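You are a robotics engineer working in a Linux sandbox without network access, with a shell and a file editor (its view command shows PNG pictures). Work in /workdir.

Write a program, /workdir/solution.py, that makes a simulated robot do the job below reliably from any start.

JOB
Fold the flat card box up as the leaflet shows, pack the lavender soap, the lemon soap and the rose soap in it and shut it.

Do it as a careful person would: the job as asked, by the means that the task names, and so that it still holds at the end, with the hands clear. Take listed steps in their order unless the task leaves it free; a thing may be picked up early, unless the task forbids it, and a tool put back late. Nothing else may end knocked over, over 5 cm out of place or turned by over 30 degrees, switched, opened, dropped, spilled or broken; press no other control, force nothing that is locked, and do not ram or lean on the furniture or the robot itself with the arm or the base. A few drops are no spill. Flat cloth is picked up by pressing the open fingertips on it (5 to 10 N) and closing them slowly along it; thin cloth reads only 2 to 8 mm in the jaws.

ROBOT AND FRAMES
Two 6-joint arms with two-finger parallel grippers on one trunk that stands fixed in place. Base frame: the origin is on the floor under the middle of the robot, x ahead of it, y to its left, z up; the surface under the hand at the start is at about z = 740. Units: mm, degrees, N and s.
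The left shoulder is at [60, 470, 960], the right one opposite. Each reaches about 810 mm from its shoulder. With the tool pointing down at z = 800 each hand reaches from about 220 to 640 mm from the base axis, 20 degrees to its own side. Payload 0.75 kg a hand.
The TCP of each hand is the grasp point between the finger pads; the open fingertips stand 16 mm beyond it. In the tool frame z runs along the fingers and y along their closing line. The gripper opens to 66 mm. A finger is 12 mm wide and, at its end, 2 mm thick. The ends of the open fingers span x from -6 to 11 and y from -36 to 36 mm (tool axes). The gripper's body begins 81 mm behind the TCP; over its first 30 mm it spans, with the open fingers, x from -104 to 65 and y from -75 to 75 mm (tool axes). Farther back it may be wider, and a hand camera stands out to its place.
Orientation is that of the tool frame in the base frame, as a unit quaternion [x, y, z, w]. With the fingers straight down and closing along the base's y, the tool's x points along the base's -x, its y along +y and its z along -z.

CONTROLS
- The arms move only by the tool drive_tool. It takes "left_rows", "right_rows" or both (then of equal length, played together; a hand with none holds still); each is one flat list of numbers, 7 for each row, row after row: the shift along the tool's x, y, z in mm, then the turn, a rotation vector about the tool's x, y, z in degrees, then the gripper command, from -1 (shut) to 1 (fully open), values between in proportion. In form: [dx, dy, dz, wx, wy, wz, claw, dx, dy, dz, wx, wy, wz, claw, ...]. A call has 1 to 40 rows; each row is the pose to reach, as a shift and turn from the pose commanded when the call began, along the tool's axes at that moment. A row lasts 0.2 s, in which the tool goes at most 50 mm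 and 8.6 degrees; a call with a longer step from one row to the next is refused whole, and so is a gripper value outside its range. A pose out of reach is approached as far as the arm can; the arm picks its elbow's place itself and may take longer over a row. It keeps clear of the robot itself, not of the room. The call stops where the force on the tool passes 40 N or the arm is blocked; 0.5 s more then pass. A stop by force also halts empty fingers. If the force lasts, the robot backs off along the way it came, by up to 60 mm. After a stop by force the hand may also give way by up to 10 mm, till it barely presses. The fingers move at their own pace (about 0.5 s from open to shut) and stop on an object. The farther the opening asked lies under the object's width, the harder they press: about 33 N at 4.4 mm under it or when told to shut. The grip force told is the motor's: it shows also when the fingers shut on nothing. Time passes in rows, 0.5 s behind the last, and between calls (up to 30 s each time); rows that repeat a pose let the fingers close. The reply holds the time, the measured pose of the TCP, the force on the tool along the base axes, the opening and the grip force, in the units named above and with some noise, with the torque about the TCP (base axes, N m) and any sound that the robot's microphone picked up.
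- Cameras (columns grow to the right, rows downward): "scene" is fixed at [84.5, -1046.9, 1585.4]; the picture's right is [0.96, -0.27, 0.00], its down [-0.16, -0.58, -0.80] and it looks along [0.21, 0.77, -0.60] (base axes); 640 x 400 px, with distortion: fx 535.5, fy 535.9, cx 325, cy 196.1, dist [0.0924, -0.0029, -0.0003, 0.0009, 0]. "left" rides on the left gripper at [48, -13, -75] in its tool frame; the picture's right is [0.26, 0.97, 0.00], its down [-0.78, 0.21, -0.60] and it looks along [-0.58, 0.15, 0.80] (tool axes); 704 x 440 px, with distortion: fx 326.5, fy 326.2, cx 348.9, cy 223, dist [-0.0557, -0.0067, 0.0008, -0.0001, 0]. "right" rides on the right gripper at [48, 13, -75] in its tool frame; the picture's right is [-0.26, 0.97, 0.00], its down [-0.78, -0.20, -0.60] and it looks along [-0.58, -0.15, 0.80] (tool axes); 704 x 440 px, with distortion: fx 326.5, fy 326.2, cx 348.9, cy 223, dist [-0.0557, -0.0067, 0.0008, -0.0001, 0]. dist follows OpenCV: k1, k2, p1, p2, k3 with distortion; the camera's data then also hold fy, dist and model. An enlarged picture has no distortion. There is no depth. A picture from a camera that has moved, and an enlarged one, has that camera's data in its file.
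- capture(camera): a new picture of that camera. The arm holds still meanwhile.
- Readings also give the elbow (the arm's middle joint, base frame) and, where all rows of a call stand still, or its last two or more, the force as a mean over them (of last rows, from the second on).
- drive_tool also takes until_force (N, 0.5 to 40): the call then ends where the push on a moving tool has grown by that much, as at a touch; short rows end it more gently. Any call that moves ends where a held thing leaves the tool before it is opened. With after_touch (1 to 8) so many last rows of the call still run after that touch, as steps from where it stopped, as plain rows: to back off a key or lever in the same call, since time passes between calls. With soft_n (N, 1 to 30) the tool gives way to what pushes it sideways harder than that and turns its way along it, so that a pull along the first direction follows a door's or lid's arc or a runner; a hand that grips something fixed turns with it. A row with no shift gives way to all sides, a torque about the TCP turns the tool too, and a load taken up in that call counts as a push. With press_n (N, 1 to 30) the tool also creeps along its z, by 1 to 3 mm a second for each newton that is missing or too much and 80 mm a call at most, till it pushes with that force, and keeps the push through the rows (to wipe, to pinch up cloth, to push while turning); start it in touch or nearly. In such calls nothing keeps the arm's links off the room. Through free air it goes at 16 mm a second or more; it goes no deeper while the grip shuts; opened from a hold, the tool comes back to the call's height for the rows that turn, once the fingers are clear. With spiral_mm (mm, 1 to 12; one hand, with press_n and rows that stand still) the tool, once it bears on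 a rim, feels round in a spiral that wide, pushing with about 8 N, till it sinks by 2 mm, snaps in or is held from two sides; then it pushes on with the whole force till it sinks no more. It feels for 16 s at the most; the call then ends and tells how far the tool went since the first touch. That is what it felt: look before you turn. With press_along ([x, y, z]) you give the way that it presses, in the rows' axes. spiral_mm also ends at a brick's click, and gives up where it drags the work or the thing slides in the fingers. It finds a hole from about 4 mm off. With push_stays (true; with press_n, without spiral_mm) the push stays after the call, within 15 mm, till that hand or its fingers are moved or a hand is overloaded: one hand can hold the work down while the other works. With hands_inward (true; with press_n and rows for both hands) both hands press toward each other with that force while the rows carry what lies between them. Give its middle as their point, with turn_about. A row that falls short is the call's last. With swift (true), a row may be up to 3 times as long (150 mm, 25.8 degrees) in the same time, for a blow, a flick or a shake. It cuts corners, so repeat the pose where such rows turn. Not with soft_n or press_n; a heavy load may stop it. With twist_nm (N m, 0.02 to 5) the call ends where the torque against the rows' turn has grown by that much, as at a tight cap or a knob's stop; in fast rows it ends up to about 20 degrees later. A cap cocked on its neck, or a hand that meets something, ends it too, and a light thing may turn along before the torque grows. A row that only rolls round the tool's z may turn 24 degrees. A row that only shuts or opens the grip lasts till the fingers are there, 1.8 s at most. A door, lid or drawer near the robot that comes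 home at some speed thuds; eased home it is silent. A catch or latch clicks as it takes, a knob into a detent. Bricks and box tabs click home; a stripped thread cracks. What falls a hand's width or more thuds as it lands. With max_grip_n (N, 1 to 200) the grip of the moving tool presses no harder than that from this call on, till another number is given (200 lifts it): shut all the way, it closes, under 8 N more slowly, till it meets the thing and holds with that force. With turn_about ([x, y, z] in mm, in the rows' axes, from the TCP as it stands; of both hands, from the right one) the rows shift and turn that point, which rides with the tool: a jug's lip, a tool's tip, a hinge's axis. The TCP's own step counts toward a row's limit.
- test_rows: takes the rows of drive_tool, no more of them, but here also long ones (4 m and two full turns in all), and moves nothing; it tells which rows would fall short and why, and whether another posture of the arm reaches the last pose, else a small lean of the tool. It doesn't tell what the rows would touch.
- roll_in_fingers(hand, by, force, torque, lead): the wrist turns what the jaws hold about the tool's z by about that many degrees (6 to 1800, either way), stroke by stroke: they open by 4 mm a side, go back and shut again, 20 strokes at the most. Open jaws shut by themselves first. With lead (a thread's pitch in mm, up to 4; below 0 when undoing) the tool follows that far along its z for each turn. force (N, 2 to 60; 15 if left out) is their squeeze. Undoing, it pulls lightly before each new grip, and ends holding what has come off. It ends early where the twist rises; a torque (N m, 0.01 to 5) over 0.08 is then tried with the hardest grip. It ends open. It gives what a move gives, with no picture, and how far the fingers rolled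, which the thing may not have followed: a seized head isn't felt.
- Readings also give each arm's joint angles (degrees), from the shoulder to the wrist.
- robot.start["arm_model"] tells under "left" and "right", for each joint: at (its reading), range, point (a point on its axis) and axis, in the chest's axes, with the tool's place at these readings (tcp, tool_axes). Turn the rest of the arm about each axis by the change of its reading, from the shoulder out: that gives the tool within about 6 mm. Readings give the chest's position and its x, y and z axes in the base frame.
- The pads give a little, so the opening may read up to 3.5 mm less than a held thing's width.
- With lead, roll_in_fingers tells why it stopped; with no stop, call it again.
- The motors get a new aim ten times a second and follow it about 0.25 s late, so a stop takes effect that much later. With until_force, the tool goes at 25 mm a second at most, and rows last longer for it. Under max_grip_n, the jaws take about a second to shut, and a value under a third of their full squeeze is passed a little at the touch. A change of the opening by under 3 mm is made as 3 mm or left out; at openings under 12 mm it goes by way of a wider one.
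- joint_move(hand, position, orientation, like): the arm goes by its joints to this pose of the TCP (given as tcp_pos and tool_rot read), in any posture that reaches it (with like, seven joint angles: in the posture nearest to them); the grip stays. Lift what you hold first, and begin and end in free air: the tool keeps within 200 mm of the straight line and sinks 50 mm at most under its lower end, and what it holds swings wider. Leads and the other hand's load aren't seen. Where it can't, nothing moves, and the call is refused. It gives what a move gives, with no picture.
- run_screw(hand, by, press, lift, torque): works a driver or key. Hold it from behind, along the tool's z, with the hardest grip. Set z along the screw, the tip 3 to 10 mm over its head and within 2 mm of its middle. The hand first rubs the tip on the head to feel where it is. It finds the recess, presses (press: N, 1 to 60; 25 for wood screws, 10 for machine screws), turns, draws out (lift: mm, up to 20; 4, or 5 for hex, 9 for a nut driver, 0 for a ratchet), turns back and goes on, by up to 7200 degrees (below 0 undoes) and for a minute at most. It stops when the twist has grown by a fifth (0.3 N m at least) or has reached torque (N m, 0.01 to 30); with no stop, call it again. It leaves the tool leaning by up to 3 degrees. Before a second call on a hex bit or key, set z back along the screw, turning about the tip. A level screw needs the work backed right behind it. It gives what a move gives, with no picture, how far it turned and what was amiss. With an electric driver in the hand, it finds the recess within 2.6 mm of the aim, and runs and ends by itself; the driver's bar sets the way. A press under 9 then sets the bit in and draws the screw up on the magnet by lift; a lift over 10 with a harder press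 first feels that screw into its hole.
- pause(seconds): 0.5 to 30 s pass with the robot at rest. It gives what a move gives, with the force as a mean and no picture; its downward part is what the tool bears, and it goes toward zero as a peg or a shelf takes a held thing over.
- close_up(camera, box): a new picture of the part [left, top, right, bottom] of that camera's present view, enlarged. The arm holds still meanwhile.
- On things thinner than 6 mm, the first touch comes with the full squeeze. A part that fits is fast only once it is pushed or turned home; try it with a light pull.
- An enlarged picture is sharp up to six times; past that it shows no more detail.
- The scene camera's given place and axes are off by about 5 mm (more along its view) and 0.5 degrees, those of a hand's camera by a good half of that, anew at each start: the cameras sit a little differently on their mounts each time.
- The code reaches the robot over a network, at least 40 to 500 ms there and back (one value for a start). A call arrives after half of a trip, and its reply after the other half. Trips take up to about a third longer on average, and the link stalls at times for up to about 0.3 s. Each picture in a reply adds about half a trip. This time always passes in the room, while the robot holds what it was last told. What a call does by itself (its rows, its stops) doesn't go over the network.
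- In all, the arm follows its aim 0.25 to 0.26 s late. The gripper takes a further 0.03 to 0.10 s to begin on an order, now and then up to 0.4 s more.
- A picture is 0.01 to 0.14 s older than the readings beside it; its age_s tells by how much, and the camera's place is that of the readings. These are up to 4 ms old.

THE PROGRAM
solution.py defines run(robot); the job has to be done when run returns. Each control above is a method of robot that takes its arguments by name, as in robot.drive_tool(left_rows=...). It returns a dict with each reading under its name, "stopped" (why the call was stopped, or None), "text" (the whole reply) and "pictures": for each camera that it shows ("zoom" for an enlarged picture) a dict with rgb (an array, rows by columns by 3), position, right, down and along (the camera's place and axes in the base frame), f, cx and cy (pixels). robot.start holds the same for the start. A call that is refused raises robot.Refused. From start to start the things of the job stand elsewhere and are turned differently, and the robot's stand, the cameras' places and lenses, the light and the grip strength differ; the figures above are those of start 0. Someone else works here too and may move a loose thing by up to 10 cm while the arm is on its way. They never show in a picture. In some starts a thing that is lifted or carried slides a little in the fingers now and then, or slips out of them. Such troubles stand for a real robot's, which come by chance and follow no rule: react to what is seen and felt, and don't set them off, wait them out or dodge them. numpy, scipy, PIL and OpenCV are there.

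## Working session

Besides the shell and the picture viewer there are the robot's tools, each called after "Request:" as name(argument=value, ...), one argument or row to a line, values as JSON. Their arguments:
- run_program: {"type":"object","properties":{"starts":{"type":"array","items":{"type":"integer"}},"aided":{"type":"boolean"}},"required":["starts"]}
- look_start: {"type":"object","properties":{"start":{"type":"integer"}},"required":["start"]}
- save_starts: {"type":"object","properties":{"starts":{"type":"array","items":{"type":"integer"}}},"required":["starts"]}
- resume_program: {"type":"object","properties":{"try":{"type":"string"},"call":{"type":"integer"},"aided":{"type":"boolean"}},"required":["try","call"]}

Start 0 reads:
time_s: 0.0
left_tcp_pos: [414.5, 344.4, 1055.5]
left_tool_rot: [0.002, 1.0, 0.004, -0.009]
left_contact_force: [-0.2, -0.4, 0.6]
left_ft_torque: [-0.03, -0.02, 0.0]
left_opening: 66.1
left_grip_force: 0.0
left_joint angles: [19.5, 4.0, 0.0, 86.0, -0.1, 91.2, 19.3]
left_elbow: [136.0, 443.0, 1255.0]
right_tcp_pos: [285.9, -32.7, 1040.7]
right_tool_rot: [-0.003, 1.0, -0.009, -0.005]
right_contact_force: [0.4, 0.1, -0.7]
right_ft_torque: [-0.02, 0.01, 0.0]
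right_opening: 66.1
right_grip_force: 0.0
right_joint angles: [62.6, 29.7, 0.0, 50.8, 0.1, 100.7, 62.2]
right_elbow: [152.1, -291.9, 1190.9]
chest position: [0.1, 0.0, 960.1]
chest axes: [[1.0, 0.0, 0.0], [0.0, 1.0, 0.0], [0.0, 0.0, 1.0]]
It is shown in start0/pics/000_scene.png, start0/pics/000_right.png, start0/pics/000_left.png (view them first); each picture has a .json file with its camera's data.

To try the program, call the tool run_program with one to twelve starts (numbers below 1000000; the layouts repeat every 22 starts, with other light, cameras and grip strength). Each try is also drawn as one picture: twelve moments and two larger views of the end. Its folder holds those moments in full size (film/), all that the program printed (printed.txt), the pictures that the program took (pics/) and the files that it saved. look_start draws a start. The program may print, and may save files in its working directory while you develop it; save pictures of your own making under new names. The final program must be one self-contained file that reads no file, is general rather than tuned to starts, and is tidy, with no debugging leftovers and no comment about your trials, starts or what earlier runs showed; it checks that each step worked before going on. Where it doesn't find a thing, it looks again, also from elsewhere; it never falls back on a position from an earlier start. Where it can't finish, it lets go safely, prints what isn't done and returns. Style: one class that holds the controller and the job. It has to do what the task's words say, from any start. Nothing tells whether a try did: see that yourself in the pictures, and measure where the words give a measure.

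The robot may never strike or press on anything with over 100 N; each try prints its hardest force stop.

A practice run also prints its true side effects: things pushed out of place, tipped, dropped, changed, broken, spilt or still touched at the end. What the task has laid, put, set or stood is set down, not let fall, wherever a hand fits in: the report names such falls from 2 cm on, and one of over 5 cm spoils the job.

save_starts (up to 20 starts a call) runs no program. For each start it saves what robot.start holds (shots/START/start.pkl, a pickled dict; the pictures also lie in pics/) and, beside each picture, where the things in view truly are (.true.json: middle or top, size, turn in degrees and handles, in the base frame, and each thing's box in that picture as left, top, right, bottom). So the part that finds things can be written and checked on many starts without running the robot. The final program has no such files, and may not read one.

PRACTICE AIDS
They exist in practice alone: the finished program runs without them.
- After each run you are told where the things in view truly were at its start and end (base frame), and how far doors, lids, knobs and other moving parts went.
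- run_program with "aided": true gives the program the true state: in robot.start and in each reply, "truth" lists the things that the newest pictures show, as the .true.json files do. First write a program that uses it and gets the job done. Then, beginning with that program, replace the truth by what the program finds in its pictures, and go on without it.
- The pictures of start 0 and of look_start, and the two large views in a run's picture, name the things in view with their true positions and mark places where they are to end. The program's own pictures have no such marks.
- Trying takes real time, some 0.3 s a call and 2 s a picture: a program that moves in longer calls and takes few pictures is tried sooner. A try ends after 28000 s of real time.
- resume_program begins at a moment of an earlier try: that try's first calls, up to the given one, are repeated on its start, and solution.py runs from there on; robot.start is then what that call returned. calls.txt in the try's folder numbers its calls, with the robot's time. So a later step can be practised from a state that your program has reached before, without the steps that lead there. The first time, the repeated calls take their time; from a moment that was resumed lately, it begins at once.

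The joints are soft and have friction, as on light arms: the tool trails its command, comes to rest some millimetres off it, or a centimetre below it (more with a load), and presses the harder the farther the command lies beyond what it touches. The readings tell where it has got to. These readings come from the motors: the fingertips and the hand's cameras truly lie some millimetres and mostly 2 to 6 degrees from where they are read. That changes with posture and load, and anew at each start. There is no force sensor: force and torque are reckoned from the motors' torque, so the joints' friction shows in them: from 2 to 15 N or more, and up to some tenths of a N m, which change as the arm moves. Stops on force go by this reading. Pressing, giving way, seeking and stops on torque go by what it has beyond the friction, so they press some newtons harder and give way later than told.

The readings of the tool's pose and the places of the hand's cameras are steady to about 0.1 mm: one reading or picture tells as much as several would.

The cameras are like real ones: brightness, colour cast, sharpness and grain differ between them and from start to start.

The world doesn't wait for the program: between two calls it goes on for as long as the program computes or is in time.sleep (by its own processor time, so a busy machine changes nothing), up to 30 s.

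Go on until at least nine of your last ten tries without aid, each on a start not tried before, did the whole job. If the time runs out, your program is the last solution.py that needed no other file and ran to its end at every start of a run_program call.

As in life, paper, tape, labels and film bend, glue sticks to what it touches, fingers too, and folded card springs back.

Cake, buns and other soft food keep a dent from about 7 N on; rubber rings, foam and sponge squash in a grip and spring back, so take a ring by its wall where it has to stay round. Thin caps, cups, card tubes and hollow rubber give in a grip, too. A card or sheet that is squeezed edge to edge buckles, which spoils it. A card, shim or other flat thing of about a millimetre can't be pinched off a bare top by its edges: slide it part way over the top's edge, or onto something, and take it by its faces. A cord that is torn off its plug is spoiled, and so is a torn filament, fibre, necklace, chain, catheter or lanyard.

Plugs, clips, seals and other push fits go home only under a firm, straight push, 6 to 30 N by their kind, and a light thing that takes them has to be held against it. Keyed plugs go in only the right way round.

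```bash
cd /workdir; ls -laR . | head -50; cat start0/pics/*.json; nproc; free -g; python3 -V
```

```text
.:
total 16
drwxr-xr-x  4 agent agent 4096 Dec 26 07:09 .
drwxr-xr-x 22 root  root  4096 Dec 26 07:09 ..
drwxr-xr-x  2 agent agent 4096 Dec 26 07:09 pics
drwxr-xr-x  3 agent agent 4096 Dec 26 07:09 start0

./pics:
total 8
drwxr-xr-x 2 agent agent 4096 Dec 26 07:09 .
drwxr-xr-x 4 agent agent 4096 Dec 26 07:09 ..

./start0:
total 12
drwxr-xr-x 3 agent agent 4096 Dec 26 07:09 .
drwxr-xr-x 4 agent agent 4096 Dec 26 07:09 ..
drwxr-xr-x 2 agent agent 4096 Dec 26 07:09 pics

./start0/pics:
total 1232
drwxr-xr-x 2 agent agent   4096 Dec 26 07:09 .
drwxr-xr-x 3 agent agent   4096 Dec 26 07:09 ..
-rw-r--r-- 1 agent agent    276 Jan  1  1970 000_left.json
-rw-r--r-- 1 agent agent 406891 Jan  1  1970 000_left.png
-rw-r--r-- 1 agent agent    278 Jan  1  1970 000_right.json
-rw-r--r-- 1 agent agent 425719 Jan  1  1970 000_right.png
-rw-r--r-- 1 agent agent    275 Jan  1  1970 000_scene.json
-rw-r--r-- 1 agent agent 405027 Jan  1  1970 000_scene.png
{"position": [368.0, 331.0, 1131.8], "right": [-0.2534, 0.9672, 0.0124], "down": [0.7869, 0.1987, 0.5841], "along": [0.5625, 0.1577, -0.8116], "f": 326.5, "cx": 348.9, "cy": 223.0, "fy": 326.2, "dist": [-0.0557, -0.0067, 0.0008, -0.0001, 0], "model": "radial", "age_s": 0.136}{"position": [238.6, -18.3, 1116.6], "right": [0.2479, 0.9686, -0.0195], "down": [0.7837, -0.1888, 0.5917], "along": [0.5695, -0.1619, -0.8059], "f": 326.5, "cx": 348.9, "cy": 223.0, "fy": 326.2, "dist": [-0.0557, -0.0067, 0.0008, -0.0001, 0], "model": "radial", "age_s": 0.107}{"position": [84.5, -1046.9, 1585.4], "right": [0.9634, -0.2679, 0.0], "down": [-0.161, -0.5789, -0.7994], "along": [0.2142, 0.7701, -0.6008], "f": 535.5, "cx": 325.0, "cy": 196.1, "fy": 535.9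, "dist": [0.0924, -0.0029, -0.0003, 0.0009, 0], "model": "radial", "age_s": 0.133}2
               total        used        free      shared  buff/cache   available
Mem:               3           0           3           0           0           3
Swap:              0           0           0
Python 3.13.15
```

View /workdir/start0/pics/000_scene.png

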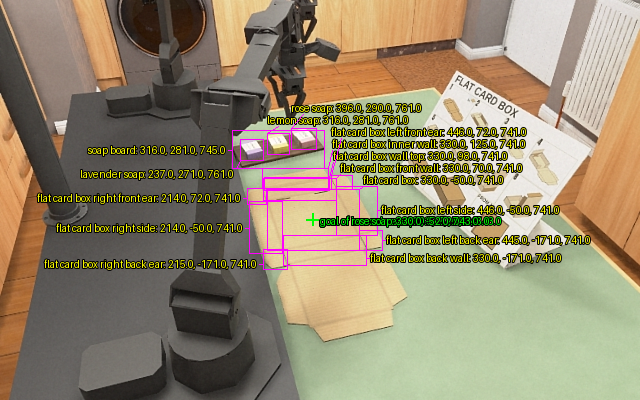

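View /workdir/start0/pics/000_right.png

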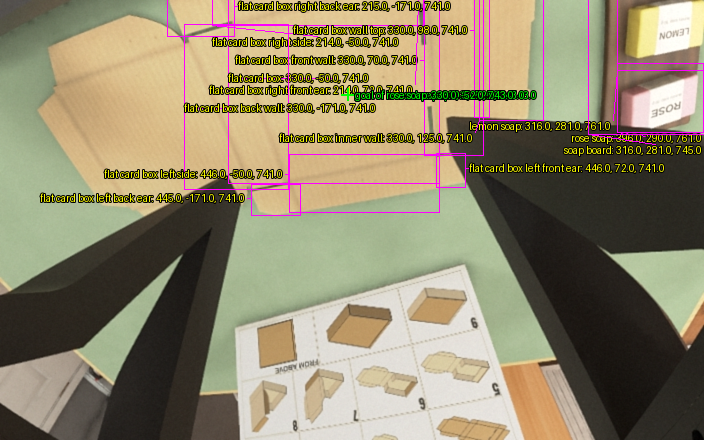

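View /workdir/start0/pics/000_left.png

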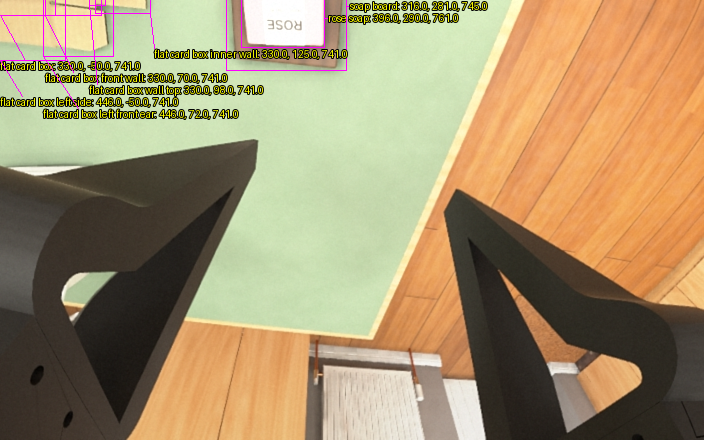

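Request:
save_starts(
  starts=[0,1,2,3,4,5,6,7,8,9,10,11,12,13,14,15,16,17,18,19],
)

```text
shots/0: start.pkl, pics/000_scene.true.json, pics/000_right.true.json, pics/000_left.true.json
shots/1: start.pkl, pics/000_scene.true.json, pics/000_right.true.json, pics/000_left.true.json
shots/2: start.pkl, pics/000_scene.true.json, pics/000_right.true.json, pics/000_left.true.json
shots/3: start.pkl, pics/000_scene.true.json, pics/000_right.true.json, pics/000_left.true.json
shots/4: start.pkl, pics/000_scene.true.json, pics/000_right.true.json, pics/000_left.true.json
shots/5: start.pkl, pics/000_scene.true.json, pics/000_right.true.json, pics/000_left.true.json
shots/6: start.pkl, pics/000_scene.true.json, pics/000_right.true.json, pics/000_left.true.json
shots/7: start.pkl, pics/000_scene.true.json, pics/000_right.true.json, pics/000_left.true.json
shots/8: start.pkl, pics/000_scene.true.json, pics/000_right.true.json, pics/000_left.true.json
shots/9: start.pkl, pics/000_scene.true.json, pics/000_right.true.json, pics/000_left.true.json
shots/10: start.pkl, pics/000_scene.true.json, pics/000_right.true.json, pics/000_left.true.json
shots/11: start.pkl, pics/000_scene.true.json, pics/000_right.true.json, pics/000_left.true.json
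shots/12: start.pkl, pics/000_scene.true.json, pics/000_right.true.json, pics/000_left.true.json
shots/13: start.pkl, pics/000_scene.true.json, pics/000_right.true.json, pics/000_left.true.json
shots/14: start.pkl, pics/000_scene.true.json, pics/000_right.true.json, pics/000_left.true.json
shots/15: start.pkl, pics/000_scene.true.json, pics/000_right.true.json, pics/000_left.true.json
shots/16: start.pkl, pics/000_scene.true.json, pics/000_right.true.json, pics/000_left.true.json
shots/17: start.pkl, pics/000_scene.true.json, pics/000_right.true.json, pics/000_left.true.json
shots/18: start.pkl, pics/000_scene.true.json, pics/000_right.true.json, pics/000_left.true.json
shots/19: start.pkl, pics/000_scene.true.json, pics/000_right.true.json, pics/000_left.true.json
```

```bash
cd /workdir; ls -R shots | head -40; cat shots/0/*scene*.true.json shots/0/pics/*scene*.true.json; pip list 2>/dev/null
```

```text
shots:
0
1
10
11
12
13
14
15
16
17
18
19
2
3
4
5
6
7
8
9

shots/0:
pics
start.pkl

shots/0/pics:
000_left.json
000_left.png
000_left.true.json
000_right.json
000_right.png
000_right.true.json
000_scene.json
000_scene.png
000_scene.true.json

shots/1:
pics
start.pkl
{"time_s": 0.0, "things": [{"name": "flat card box", "centre": [330.0, -50.0, 741.0], "size": [183.0, 193.0, 3.0], "yaw": -180.0, "tilt": 0, "foot_top_z": [740.0, 743.0], "box": [267, 189, 359, 250]}, {"name": "lavender soap", "centre": [237.0, 271.0, 761.0], "size": [75.0, 46.0, 22.0], "yaw": -80.0, "tilt": 0, "foot_top_z": [750.0, 772.0], "box": [240, 139, 263, 160]}, {"name": "flat card box inside", "top": [330.0, -52.0, 743.0], "size": [156.0, 156.0], "yaw": -180.0}, {"name": "lemon soap", "centre": [316.0, 281.0, 761.0], "size": [75.0, 46.0, 22.0], "yaw": -85.0, "tilt": 0, "foot_top_z": [750.0, 772.0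], "box": [267, 133, 289, 154]}, {"name": "rose soap", "centre": [396.0, 290.0, 761.0], "size": [75.0, 46.0, 22.0], "yaw": -79.0, "tilt": 0, "foot_top_z": [750.0, 772.0], "box": [291, 128, 316, 149]}, {"name": "flat card box right side", "centre": [214.0, -50.0, 741.0], "moves": "turns", "axis": [0.0, 1.0, 0.0], "pivot": [239.0, -50.0, 741.0], "now": 0.0, "shut_open": [90.0, 0.0], "box": [249, 201, 282, 253]}, {"name": "flat card box front wall", "centre": [330.0, 70.0, 741.0], "moves": "turns", "axis": [1.0, 0.0, 0.0], "pivot": [330.0, 46.0, 741.0], "now": -0.0, "shut_open": [90.0, 0.0], "box": [263, 178, 336, 200]}, {"name": "flat card box right front ear", "centre": [214.0, 72.0, 741.0], "handles": [[219.0, 95.0, 741.0]], "moves": "turns", "axis": [1.0, 0.0, 0.0], "pivot": [214.0, 43.0, 741.0], "now": -0.0, "shut_open": [90.0, 0.0], "box": [247, 188, 266, 204]}, {"name": "flat card box wall top", "centre": [330.0, 98.0, 741.0], "moves": "turns", "axis": [1.0, 0.0, 0.0], "pivot": [330.0, 94.0, 741.0], "now": -0.0, "shut_open": [90.0, 0.0], "box": [264, 177, 329, 190]}, {"name": "soap board", "centre": [316.0, 281.0, 745.0], "size": [110.0, 250.0, 10.0], "yaw": -83.0, "tilt": 0, "foot_top_z": [740.0, 750.0], "box": [232, 130, 324, 168]}, {"name": "flat card box back wall", "centre": [330.0, -171.0, 741.0], "moves": "turns", "axis": [-1.0, 0.0, 0.0], "pivot": [330.0, -147.0, 741.0], "now": -0.0, "shut_open": [90.0, 0.0], "box": [283, 235, 366, 265]}, {"name": "flat card box right back ear", "centre": [215.0, -171.0, 741.0], "handles": [[219.0, -191.0, 741.0]], "moves": "turns", "axis": [-1.0, 0.0, 0.0], "pivot": [214.0, -144.0, 741.0], "now": 0.0, "shut_open": [90.0, 0.0], "box": [263, 249, 287, 269]}, {"name": "flat card box left side", "centre": [446.0, -50.0, 741.0],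 "moves": "turns", "axis": [0.0, -1.0, 0.0], "pivot": [422.0, -50.0, 741.0], "now": 0.0, "shut_open": [90.0, 0.0], "box": [336, 186, 377, 235]}, {"name": "flat card box inner wall", "centre": [330.0, 125.0, 741.0], "handles": [[330.0, 140.0, 741.0]], "moves": "turns", "axis": [1.0, 0.0, 0.0], "pivot": [330.0, 101.0, 741.0], "now": 0.0, "shut_open": [90.0, 0.0], "box": [262, 168, 328, 188]}, {"name": "flat card box left front ear", "centre": [446.0, 72.0, 741.0], "handles": [[436.0, 95.0, 741.0]], "moves": "turns", "axis": [1.0, 0.0, 0.0], "pivot": [446.0, 43.0, 741.0], "now": -0.0, "shut_open": [90.0, 0.0], "box": [331, 175, 352, 189]}, {"name": "flat card box left back ear", "centre": [445.0, -171.0, 741.0], "handles": [[436.0, -191.0, 741.0]], "moves": "turns", "axis": [-1.0, 0.0, 0.0], "pivot": [446.0, -144.0, 741.0], "now": 0.0, "shut_open": [90.0, 0.0], "box": [359, 230, 382, 250]}]}cat: 'shots/0/*scene*.true.json': No such file or directory
```

Request:
save_starts(
  starts=[20,21,22,23,24,25,26,27,28,29,30,31,32,33,34,35,36,37,38,39],
)

```text
shots/20: start.pkl, pics/000_scene.true.json, pics/000_right.true.json, pics/000_left.true.json
shots/21: start.pkl, pics/000_scene.true.json, pics/000_right.true.json, pics/000_left.true.json
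shots/22: start.pkl, pics/000_scene.true.json, pics/000_right.true.json, pics/000_left.true.json
shots/23: start.pkl, pics/000_scene.true.json, pics/000_right.true.json, pics/000_left.true.json
shots/24: start.pkl, pics/000_scene.true.json, pics/000_right.true.json, pics/000_left.true.json
shots/25: start.pkl, pics/000_scene.true.json, pics/000_right.true.json, pics/000_left.true.json
shots/26: start.pkl, pics/000_scene.true.json, pics/000_right.true.json, pics/000_left.true.json
shots/27: start.pkl, pics/000_scene.true.json, pics/000_right.true.json, pics/000_left.true.json
shots/28: start.pkl, pics/000_scene.true.json, pics/000_right.true.json, pics/000_left.true.json
shots/29: start.pkl, pics/000_scene.true.json, pics/000_right.true.json, pics/000_left.true.json
shots/30: start.pkl, pics/000_scene.true.json, pics/000_right.true.json, pics/000_left.true.json
shots/31: start.pkl, pics/000_scene.true.json, pics/000_right.true.json, pics/000_left.true.json
shots/32: start.pkl, pics/000_scene.true.json, pics/000_right.true.json, pics/000_left.true.json
shots/33: start.pkl, pics/000_scene.true.json, pics/000_right.true.json, pics/000_left.true.json
shots/34: start.pkl, pics/000_scene.true.json, pics/000_right.true.json, pics/000_left.true.json
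shots/35: start.pkl, pics/000_scene.true.json, pics/000_right.true.json, pics/000_left.true.json
shots/36: start.pkl, pics/000_scene.true.json, pics/000_right.true.json, pics/000_left.true.json
shots/37: start.pkl, pics/000_scene.true.json, pics/000_right.true.json, pics/000_left.true.json
shots/38: start.pkl, pics/000_scene.true.json, pics/000_right.true.json, pics/000_left.true.json
shots/39: start.pkl, pics/000_scene.true.json, pics/000_right.true.json, pics/000_left.true.json
```

```bash
cd /workdir; python3 -c "
import pickle,json
s=pickle.load(open('shots/0/start.pkl','rb'))
for k,v in s.items():
    if k=='pictures':
        for c,p in v.items(): print(c,{a:(b if a!='rgb' else b.shape) for a,b in p.items()})
    else: print(k,v)
for i in range(22):
    T={}
    for c in ['scene','left','right']:
        for t in json.load(open(f'shots/{i}/pics/000_{c}.true.json'))['things']: T[t['name']]=t
    s=pickle.load(open(f'shots/{i}/start.pkl','rb'))
    b=T['flat card box']; sb=T['soap board']
    print(i,b['centre'],b['size'],b['yaw'],sb['centre'],sb['yaw'],s['left_tcp_pos'],s['right_tcp_pos'],s['pictures']['scene']['position'], T['rose soap']['size'], len(T))
"; python3 -c "import cv2,scipy,numpy;print(cv2.__version__,scipy.__version__,numpy.__version__)"; python3 -c "import matplotlib"; python3 -c "import mujoco"
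```

```text
stopped None
text time_s: 0.0
left_tcp_pos: [414.5, 344.4, 1055.5]
left_tool_rot: [0.002, 1.0, 0.004, -0.009]
left_contact_force: [-0.2, -0.4, 0.6]
left_ft_torque: [-0.03, -0.02, 0.0]
left_opening: 66.1
left_grip_force: 0.0
left_joint angles: [19.5, 4.0, 0.0, 86.0, -0.1, 91.2, 19.3]
left_elbow: [136.0, 443.0, 1255.0]
right_tcp_pos: [285.9, -32.7, 1040.7]
right_tool_rot: [-0.003, 1.0, -0.009, -0.005]
right_contact_force: [0.4, 0.1, -0.7]
right_ft_torque: [-0.02, 0.01, 0.0]
right_opening: 66.1
right_grip_force: 0.0
right_joint angles: [62.6, 29.7, 0.0, 50.8, 0.1, 100.7, 62.2]
right_elbow: [152.1, -291.9, 1190.9]
chest position: [0.1, 0.0, 960.1]
chest axes: [[1.0, 0.0, 0.0], [0.0, 1.0, 0.0], [0.0, 0.0, 1.0]]
time_s 0.0
left_tcp_pos [414.5, 344.4, 1055.5]
left_tool_rot [0.002, 1.0, 0.004, -0.009]
left_contact_force [-0.2, -0.4, 0.6]
left_ft_torque [-0.03, -0.02, 0.0]
left_opening 66.1
left_grip_force 0.0
left_joint angles [19.5, 4.0, 0.0, 86.0, -0.1, 91.2, 19.3]
left_elbow [136.0, 443.0, 1255.0]
right_tcp_pos [285.9, -32.7, 1040.7]
right_tool_rot [-0.003, 1.0, -0.009, -0.005]
right_contact_force [0.4, 0.1, -0.7]
right_ft_torque [-0.02, 0.01, 0.0]
right_opening 66.1
right_grip_force 0.0
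right_joint angles [62.6, 29.7, 0.0, 50.8, 0.1, 100.7, 62.2]
right_elbow [152.1, -291.9, 1190.9]
chest position [0.1, 0.0, 960.1]
chest axes [[1.0, 0.0, 0.0], [0.0, 1.0, 0.0], [0.0, 0.0, 1.0]]
scene {'position': array([   84.5, -1046.9,  1585.4]), 'right': array([ 0.9634, -0.2679,  0.    ]), 'down': array([-0.161 , -0.5789, -0.7994]), 'along': array([ 0.2142,  0.7701, -0.6008]), 'f': 535.5, 'cx': 325.0, 'cy': 196.1, 'fy': 535.9, 'dist': array([ 0.0924, -0.0029, -0.0003,  0.0009,  0.    ]), 'model': 'radial', 'age_s': 0.133, 'rgb': (400, 640, 3)}
right {'position': array([ 238.6,  -18.3, 1116.6]), 'right': array([ 0.2479,  0.9686, -0.0195]), 'down': array([ 0.7837, -0.1888,  0.5917]), 'along': array([ 0.5695, -0.1619, -0.8059]), 'f': 326.5, 'cx': 348.9, 'cy': 223.0, 'fy': 326.2, 'dist': array([-0.0557, -0.0067,  0.0008, -0.0001,  0.    ]), 'model': 'radial', 'age_s': 0.107, 'rgb': (440, 704, 3)}
left {'position': array([ 368. ,  331. , 1131.8]), 'right': array([-0.2534,  0.9672,  0.0124]), 'down': array([0.7869, 0.1987, 0.5841]), 'along': array([ 0.5625,  0.1577, -0.8116]), 'f': 326.5, 'cx': 348.9, 'cy': 223.0, 'fy': 326.2, 'dist': array([-0.0557, -0.0067,  0.0008, -0.0001,  0.    ]), 'model': 'radial', 'age_s': 0.136, 'rgb': (440, 704, 3)}
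arm_model {'left': {'at': [19.53, 4.01, 0.0, 85.99, -0.07, 91.16, 19.32], 'range': [[-175.0, 175.0], [-104.0, 70.0], [0.0, 0.0], [2.0, 178.0], [-175.0, 175.0], [-105.0, 126.0], [-175.0, 175.0]], 'point': [[60.0, 470.0, -48.0], [60.0, 470.0, 0.0], [60.0, 470.0, 0.0], [135.7, 443.1, 295.1], [324.2, 376.3, 295.1], [418.5, 342.9, 295.1], [416.5, 343.7, 190.4]], 'axis': [[0.0, 0.0, -1.0], [0.3342, 0.9425, 0.0], [0.0, 0.0, 0.0], [0.3342, 0.9425, 0.0], [-0.9425, 0.3342, -0.0001], [0.3342, 0.9425, 0.0012], [0.0186, -0.0079, 0.9998]], 'slides': [False, False, False, False, False, False, False], 'tcp': [414.8, 344.4, 95.4], 'tool_axes': [[-0.9998, 0.0027, 0.0179], [0.0028, 1.0, 0.0078], [-0.0178, 0.0079, -0.9998]]}, 'right': {'at': [62.64, 29.73, 0.0, 50.77, 0.11, 100.7, 62.16], 'range': [[-175.0, 175.0], [-104.0, 70.0], [0.0, 0.0], [2.0, 178.0], [-175.0, 175.0], [-105.0, 126.0], [-175.0, 175.0]], 'point': [[60.0, -470.0, -48.1], [60.0, -470.0, 0.0], [60.0, -470.0, 0.0], [152.1, -292.0, 231.0], [242.8, -116.8, 264.0], [288.1, -29.2, 280.5], [287.0, -31.0, 175.8]], 'axis': [[0.0, 0.0, 1.0], [-0.8881, 0.4596, 0.0], [0.0, 0.0, 0.0], [-0.8881, 0.4596, 0.0], [0.4533, 0.8759, 0.1651], [-0.8883, 0.4593, 0.0019], [-0.0113, -0.0176, -0.9998]], 'slides': [False, False, False, False, False, False, False], 'tcp': [286.0, -32.7, 80.8], 'tool_axes': [[-0.9999, -0.0077, 0.0106], [-0.0079, 0.9998, -0.0175], [-0.0105, -0.0176, -0.9998]]}}
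0 [330.0, -50.0, 741.0] [183.0, 193.0, 3.0] -180.0 [316.0, 281.0, 745.0] -83.0 [414.5, 344.4, 1055.5] [285.9, -32.7, 1040.7] [   84.5 -1046.9  1585.4] [75.0, 46.0, 22.0] 16
4.12.0 1.16.1 2.3.5Traceback (most recent call last):
  File "<string>", line 13, in <module>
    b=T['flat card box']; sb=T['soap board']
                             ~^^^^^^^^^^^^^^
KeyError: 'soap board'
Traceback (most recent call last):
  File "<string>", line 1, in <module>
    import matplotlib
ModuleNotFoundError: No module named 'matplotlib'
```

```bash
cd /workdir; mkdir -p v; python3 -c "
import cv2,numpy as np
for k in range(2):
    ims=[cv2.imread(f'shots/{i}/pics/000_scene.png') for i in range(k*12,k*12+12)]
    for i,m in enumerate(ims): cv2.putText(m,str(k*12+i),(10,30),0,1,(0,0,255),2)
    cv2.imwrite(f'v/sc{k}.png',np.vstack([np.hstack(ims[r*3:r*3+3]) for r in range(4)]))
"
```

```text
(no output)
```

View /workdir/v/sc0.png

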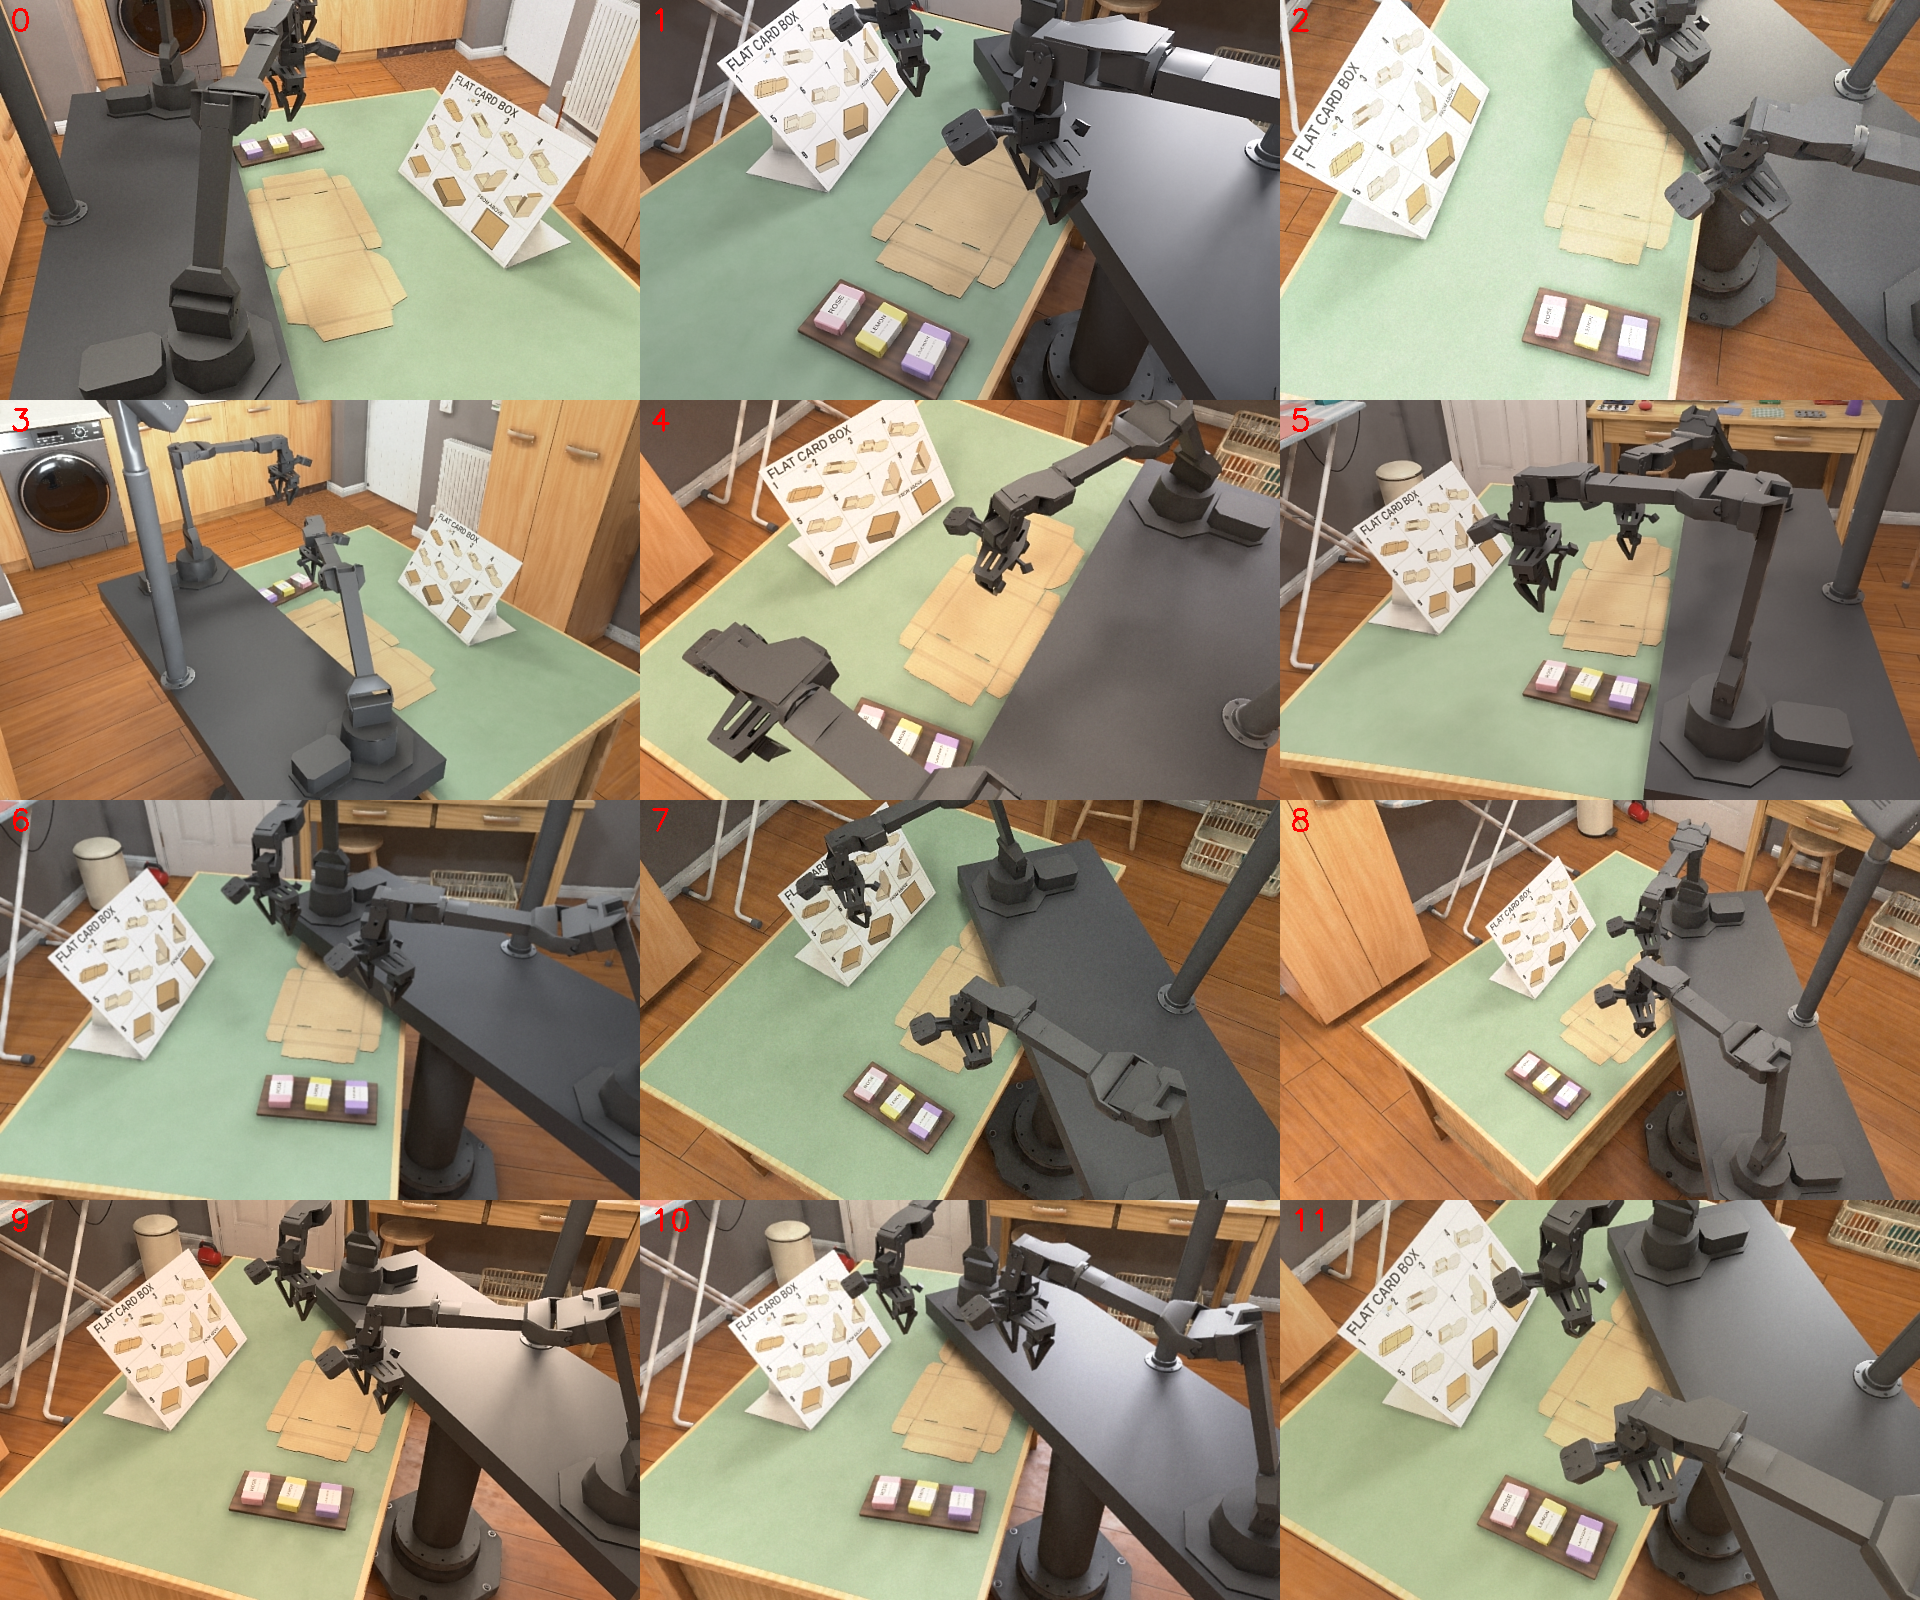

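```bash
cd /workdir; cat > solution.py <<'E'
import numpy as np
def run(robot):
    r=robot.close_up(camera='scene',box=[110,0,330,190])
    print(r['text'])
    for box in ([125,40,205,120],[175,20,255,100],[225,10,305,90],[150,100,230,180],[200,75,280,155],[240,45,320,125]):
        robot.close_up(camera='scene',box=box)
    robot.close_up(camera='scene',box=[250,170,430,320])
    r=robot.close_up(camera='scene',box=[255,220,375,315])
    print({k:(v if k!='rgb' else v.shape) for k,v in r['pictures']['zoom'].items()})
    print(robot.start.get('truth'))
E
```

```text
(no output)
```

Request:
run_program(
  starts=[4],
  aided=true,
)

```text
start 4: the program ran to its end; ended at 2 s after 9 calls; force stops 0; side effects: none; picture: runs/003_start4/film.png
truly, at the start (base frame, mm): flat card box middle [330.0, 0.0, 741.0], turned -180.0 degrees; lavender soap middle [239.0, 316.0, 761.0], turned -78.0 degrees; flat card box inside top [330.0, -2.0, 743.0], turned -180.0 degrees; lemon soap middle [318.0, 330.0, 761.0], turned -83.0 degrees; rose soap middle [397.0, 343.0, 761.0], turned -77.0 degrees; flat card box right side middle [214.0, 0.0, 741.0], turned to 0.0 degrees (shut 90.0, open 0.0); flat card box front wall middle [330.0, 120.0, 741.0], turned to -0.0 degrees (shut 90.0, open 0.0); flat card box right front ear middle [214.0, 122.0, 741.0], turned to -0.0 degrees (shut 90.0, open 0.0); flat card box back wall middle [330.0, -121.0, 741.0], turned to -0.0 degrees (shut 90.0, open 0.0); flat card box wall top middle [330.0, 148.0, 741.0], turned to -0.0 degrees (shut 90.0, open 0.0); flat card box right back ear middle [215.0, -121.0, 741.0], turned to 0.0 degrees (shut 90.0, open 0.0); flat card box left side middle [446.0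, 0.0, 741.0], turned to 0.0 degrees (shut 90.0, open 0.0); flat card box inner wall middle [330.0, 175.0, 741.0], turned to 0.0 degrees (shut 90.0, open 0.0); flat card box left front ear middle [446.0, 122.0, 741.0], turned to -0.0 degrees (shut 90.0, open 0.0); flat card box left back ear middle [445.0, -121.0, 741.0], turned to 0.0 degrees (shut 90.0, open 0.0); flat card box lid middle [330.0, -237.0, 741.0], turned to 0.0 degrees (shut 90.0, open 0.0)
truly, at the end (base frame, mm): flat card box middle [330.0, 0.0, 741.0], turned -180.0 degrees; lavender soap middle [239.0, 316.0, 761.0], turned -78.0 degrees; flat card box inside top [330.0, -2.0, 743.0], turned -180.0 degrees; lemon soap middle [318.0, 330.0, 761.0], turned -83.0 degrees; rose soap middle [397.0, 343.0, 761.0], turned -77.0 degrees; flat card box right side middle [214.0, 0.0, 741.0], turned to 0.0 degrees (shut 90.0, open 0.0); flat card box front wall middle [330.0, 120.0, 741.0], turned to -0.0 degrees (shut 90.0, open 0.0); flat card box right front ear middle [214.0, 122.0, 741.0], turned to -0.0 degrees (shut 90.0, open 0.0); flat card box back wall middle [330.0, -121.0, 741.0], turned to -0.0 degrees (shut 90.0, open 0.0); flat card box wall top middle [330.0, 148.0, 741.0], turned to -0.0 degrees (shut 90.0, open 0.0); flat card box right back ear middle [215.0, -121.0, 741.0], turned to 0.0 degrees (shut 90.0, open 0.0); flat card box left side middle [446.0, 0.0, 741.0], turned to 0.0 degrees (shut 90.0, open 0.0); flat card box inner wall middle [330.0, 175.0, 741.0], turned to 0.0 degrees (shut 90.0, open 0.0); flat card box left front ear middle [446.0, 122.0, 741.0], turned to -0.0 degrees (shut 90.0, open 0.0); flat card box left back ear middle [445.0, -121.0, 741.0], turned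 to 0.0 degrees (shut 90.0, open 0.0); flat card box lid middle [330.0, -237.0, 741.0], turned to 0.0 degrees (shut 90.0, open 0.0)
truly, parts that move: flat card box right side turns from 90 (shut) to 0 (open) degrees: 0 at the start, 0 to 0 on the way, 0 at the end; flat card box front wall turns from 90 (shut) to 0 (open) degrees: -0 at the start, -0 to -0 on the way, -0 at the end; flat card box right front ear turns from 90 (shut) to 0 (open) degrees: -0 at the start, -0 to -0 on the way, -0 at the end; flat card box back wall turns from 90 (shut) to 0 (open) degrees: -0 at the start, -0 to -0 on the way, -0 at the end; flat card box wall top turns from 90 (shut) to 0 (open) degrees: -0 at the start, -0 to -0 on the way, -0 at the end; flat card box right back ear turns from 90 (shut) to 0 (open) degrees: 0 at the start, 0 to 0 on the way, 0 at the end; flat card box left side turns from 90 (shut) to 0 (open) degrees: 0 at the start, 0 to 0 on the way, 0 at the end; flat card box inner wall turns from 90 (shut) to 0 (open) degrees: 0 at the start, 0 to 0 on the way, 0 at the end
0.0}, {'name': 'lemon soap', 'centre': [318.0, 330.0, 761.0], 'size': [75.0, 46.0, 22.0], 'yaw': -83.0, 'tilt': 0, 'foot_top_z': [750.0, 772.0]}, {'name': 'rose soap', 'centre': [397.0, 343.0, 761.0], 'size': [75.0, 46.0, 22.0], 'yaw': -77.0, 'tilt': 0, 'foot_top_z': [750.0, 772.0]}, {'name': 'flat card box right side', 'centre': [214.0, 0.0, 741.0], 'moves': 'turns', 'axis': [0.0, 1.0, 0.0], 'pivot': [239.0, 0.0, 741.0], 'now': 0.0, 'shut_open': [90.0, 0.0]}, {'name': 'flat card box front wall', 'centre': [330.0, 120.0, 741.0], 'moves': 'turns', 'axis': [1.0, 0.0, 0.0], 'pivot': [330.0, 96.0, 741.0], 'now': -0.0, 'shut_open': [90.0, 0.0]}, {'name': 'flat card box right front ear', 'centre':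 [214.0, 122.0, 741.0], 'handles': [[219.0, 145.0, 741.0]], 'moves': 'turns', 'axis': [1.0, 0.0, 0.0], 'pivot': [214.0, 93.0, 741.0], 'now': -0.0, 'shut_open': [90.0, 0.0]}, {'name': 'flat card box back wall', 'centre': [330.0, -121.0, 741.0], 'moves': 'turns', 'axis': [-1.0, 0.0, 0.0], 'pivot': [330.0, -97.0, 741.0], 'now': -0.0, 'shut_open': [90.0, 0.0]}, {'name': 'flat card box wall top', 'centre': [330.0, 148.0, 741.0], 'moves': 'turns', 'axis': [1.0, 0.0, 0.0], 'pivot': [330.0, 144.0, 741.0], 'now': -0.0, 'shut_open': [90.0, 0.0]}, {'name': 'flat card box right back ear', 'centre': [215.0, -121.0, 741.0], 'handles': [[219.0, -141.0, 741.0]], 'moves': 'turns', 'axis': [-1.0, 0.0, 0.0], 'pivot': [214.0, -94.0, 741.0], 'now': 0.0, 'shut_open': [90.0, 0.0]}, {'name': 'flat card box left side', 'centre': [446.0, 0.0, 741.0], 'moves': 'turns', 'axis': [0.0, -1.0, 0.0], 'pivot': [422.0, 0.0, 741.0], 'now': 0.0, 'shut_open': [90.0, 0.0]}, {'name': 'flat card box inner wall', 'centre': [330.0, 175.0, 741.0], 'handles': [[330.0, 190.0, 741.0]], 'moves': 'turns', 'axis': [1.0, 0.0, 0.0], 'pivot': [330.0, 151.0, 741.0], 'now': 0.0, 'shut_open': [90.0, 0.0]}, {'name': 'flat card box left front ear', 'centre': [446.0, 122.0, 741.0], 'handles': [[436.0, 145.0, 741.0]], 'moves': 'turns', 'axis': [1.0, 0.0, 0.0], 'pivot': [446.0, 93.0, 741.0], 'now': -0.0, 'shut_open': [90.0, 0.0]}, {'name': 'flat card box left back ear', 'centre': [445.0, -121.0, 741.0], 'handles': [[436.0, -141.0, 741.0]], 'moves': 'turns', 'axis': [-1.0, 0.0, 0.0], 'pivot': [446.0, -94.0, 741.0], 'now': 0.0, 'shut_open': [90.0, 0.0]}, {'name': 'flat card box lid', 'centre': [330.0, -237.0, 741.0], 'moves': 'turns', 'axis': [-1.0, 0.0, 0.0], 'pivot': [330.0, -145.0, 741.0], 'now': 0.0, 'shut_open': [90.0, 0.0]}]
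```

```bash
cd /workdir; ls -R runs/003_start4; cat runs/003_start4/calls.txt; head -c 1500 runs/003_start4/printed.txt; python3 -c "
import cv2,glob,numpy as np
fs=sorted(glob.glob('runs/003_start4/pics/*zoom*.png'))
print([cv2.imread(f).shape for f in fs])
ims=[cv2.resize(cv2.imread(f),(600,600)) for f in fs[1:7]]
cv2.imwrite('v/leaf.png',np.vstack([np.hstack(ims[:3]),np.hstack(ims[3:])]))
"
```

```text
runs/003_start4:
calls.txt
film
film.png
pics
printed.txt
solution.py

runs/003_start4/film:
00_0s.png
01_0s.png
02_0s.png
03_0s.png
04_0s.png
05_0s.png
06_2s.png
07_2s.png
08_2s.png
09_2s.png
10_2s.png
11_2s.png

runs/003_start4/pics:
000_left.json
000_left.png
000_right.json
000_right.png
000_scene.json
000_scene.png
001_zoom.json
001_zoom.png
002_zoom.json
002_zoom.png
003_zoom.json
003_zoom.png
004_zoom.json
004_zoom.png
005_zoom.json
005_zoom.png
006_zoom.json
006_zoom.png
007_zoom.json
007_zoom.png
008_zoom.json
008_zoom.png
009_zoom.json
009_zoom.png
1 0.1 s close_up
2 0.3 s close_up
3 0.5 s close_up
4 0.7 s close_up
5 0.9 s close_up
6 1.1 s close_up
7 1.4 s close_up
8 1.6 s close_up
9 1.8 s close_up
2.12 times; it has an f, cx and cy of its own
{'position': array([  66.7,  509.1, 1671.7]), 'right': array([-0.8587, -0.5125,  0.    ]), 'down': array([-0.4242,  0.7108, -0.5611]), 'along': array([ 0.2876, -0.4818, -0.8277]), 'f': 1971.9, 'cx': 361.8, 'cy': -100.5, 'age_s': 0.093, 'rgb': (397, 640, 3)}
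[{'name': 'flat card box', 'centre': [330.0, 0.0, 741.0], 'size': [183.0, 193.0, 3.0], 'yaw': -180.0, 'tilt': 0, 'foot_top_z': [740.0, 743.0]}, {'name': 'lavender soap', 'centre': [239.0, 316.0, 761.0], 'size': [75.0, 46.0, 22.0], 'yaw': -78.0, 'tilt': 0, 'foot_top_z': [750.0, 772.0]}, {'name': 'flat card box inside', 'top': [330.0, -2.0, 743.0], 'size': [156.0, 156.0], 'yaw': -180.0}, {'name': 'lemon soap', 'centre': [318.0, 330.0, 761.0], 'size': [75.0, 46.0, 22.0], 'yaw': -83.0, 'tilt': 0, 'foot_top_z': [750.0, 772.0]}, {'name': 'rose soap', 'centre': [397.0, 343.0, 761.0], 'size': [75.0, 46.0, 22.0], 'yaw': -77.0, 'tilt': 0, 'foot_top_z': [750.0, 772.0]}, {'name': 'flat card box right side', 'centre': [214.0, 0.0, 741.0], 'moves': 'turns', 'axis': [0.0, 1.0, 0.0], 'pivot': [239.0, 0.0, 741.0], 'now': 0.0, 'shut_open': [90.0, 0.0]}, {'name': 'flat card box front wall', 'centre': [330.0, 120.0, 741.0], 'moves': 'turns', 'axis': [1.0, 0.0, 0.0], 'pivot': [330.0, 96.0, 741.0], 'now': -0.0, 'shut_open': [90.0, 0.0]}, {'name': 'flat card box right front ear', 'centre': [214.0, 122.0, 741.0], 'handles': [[219.0, 145.0, 741.0]], 'moves': 'turns', 'axis': [1.0, 0.0, 0.0], 'pivot': [[(397, 640, 3), (397, 640, 3), (397, 640, 3), (397, 640, 3), (397, 640, 3), (397, 640, 3), (397, 640, 3), (397, 640, 3), (397, 640, 3)]
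```

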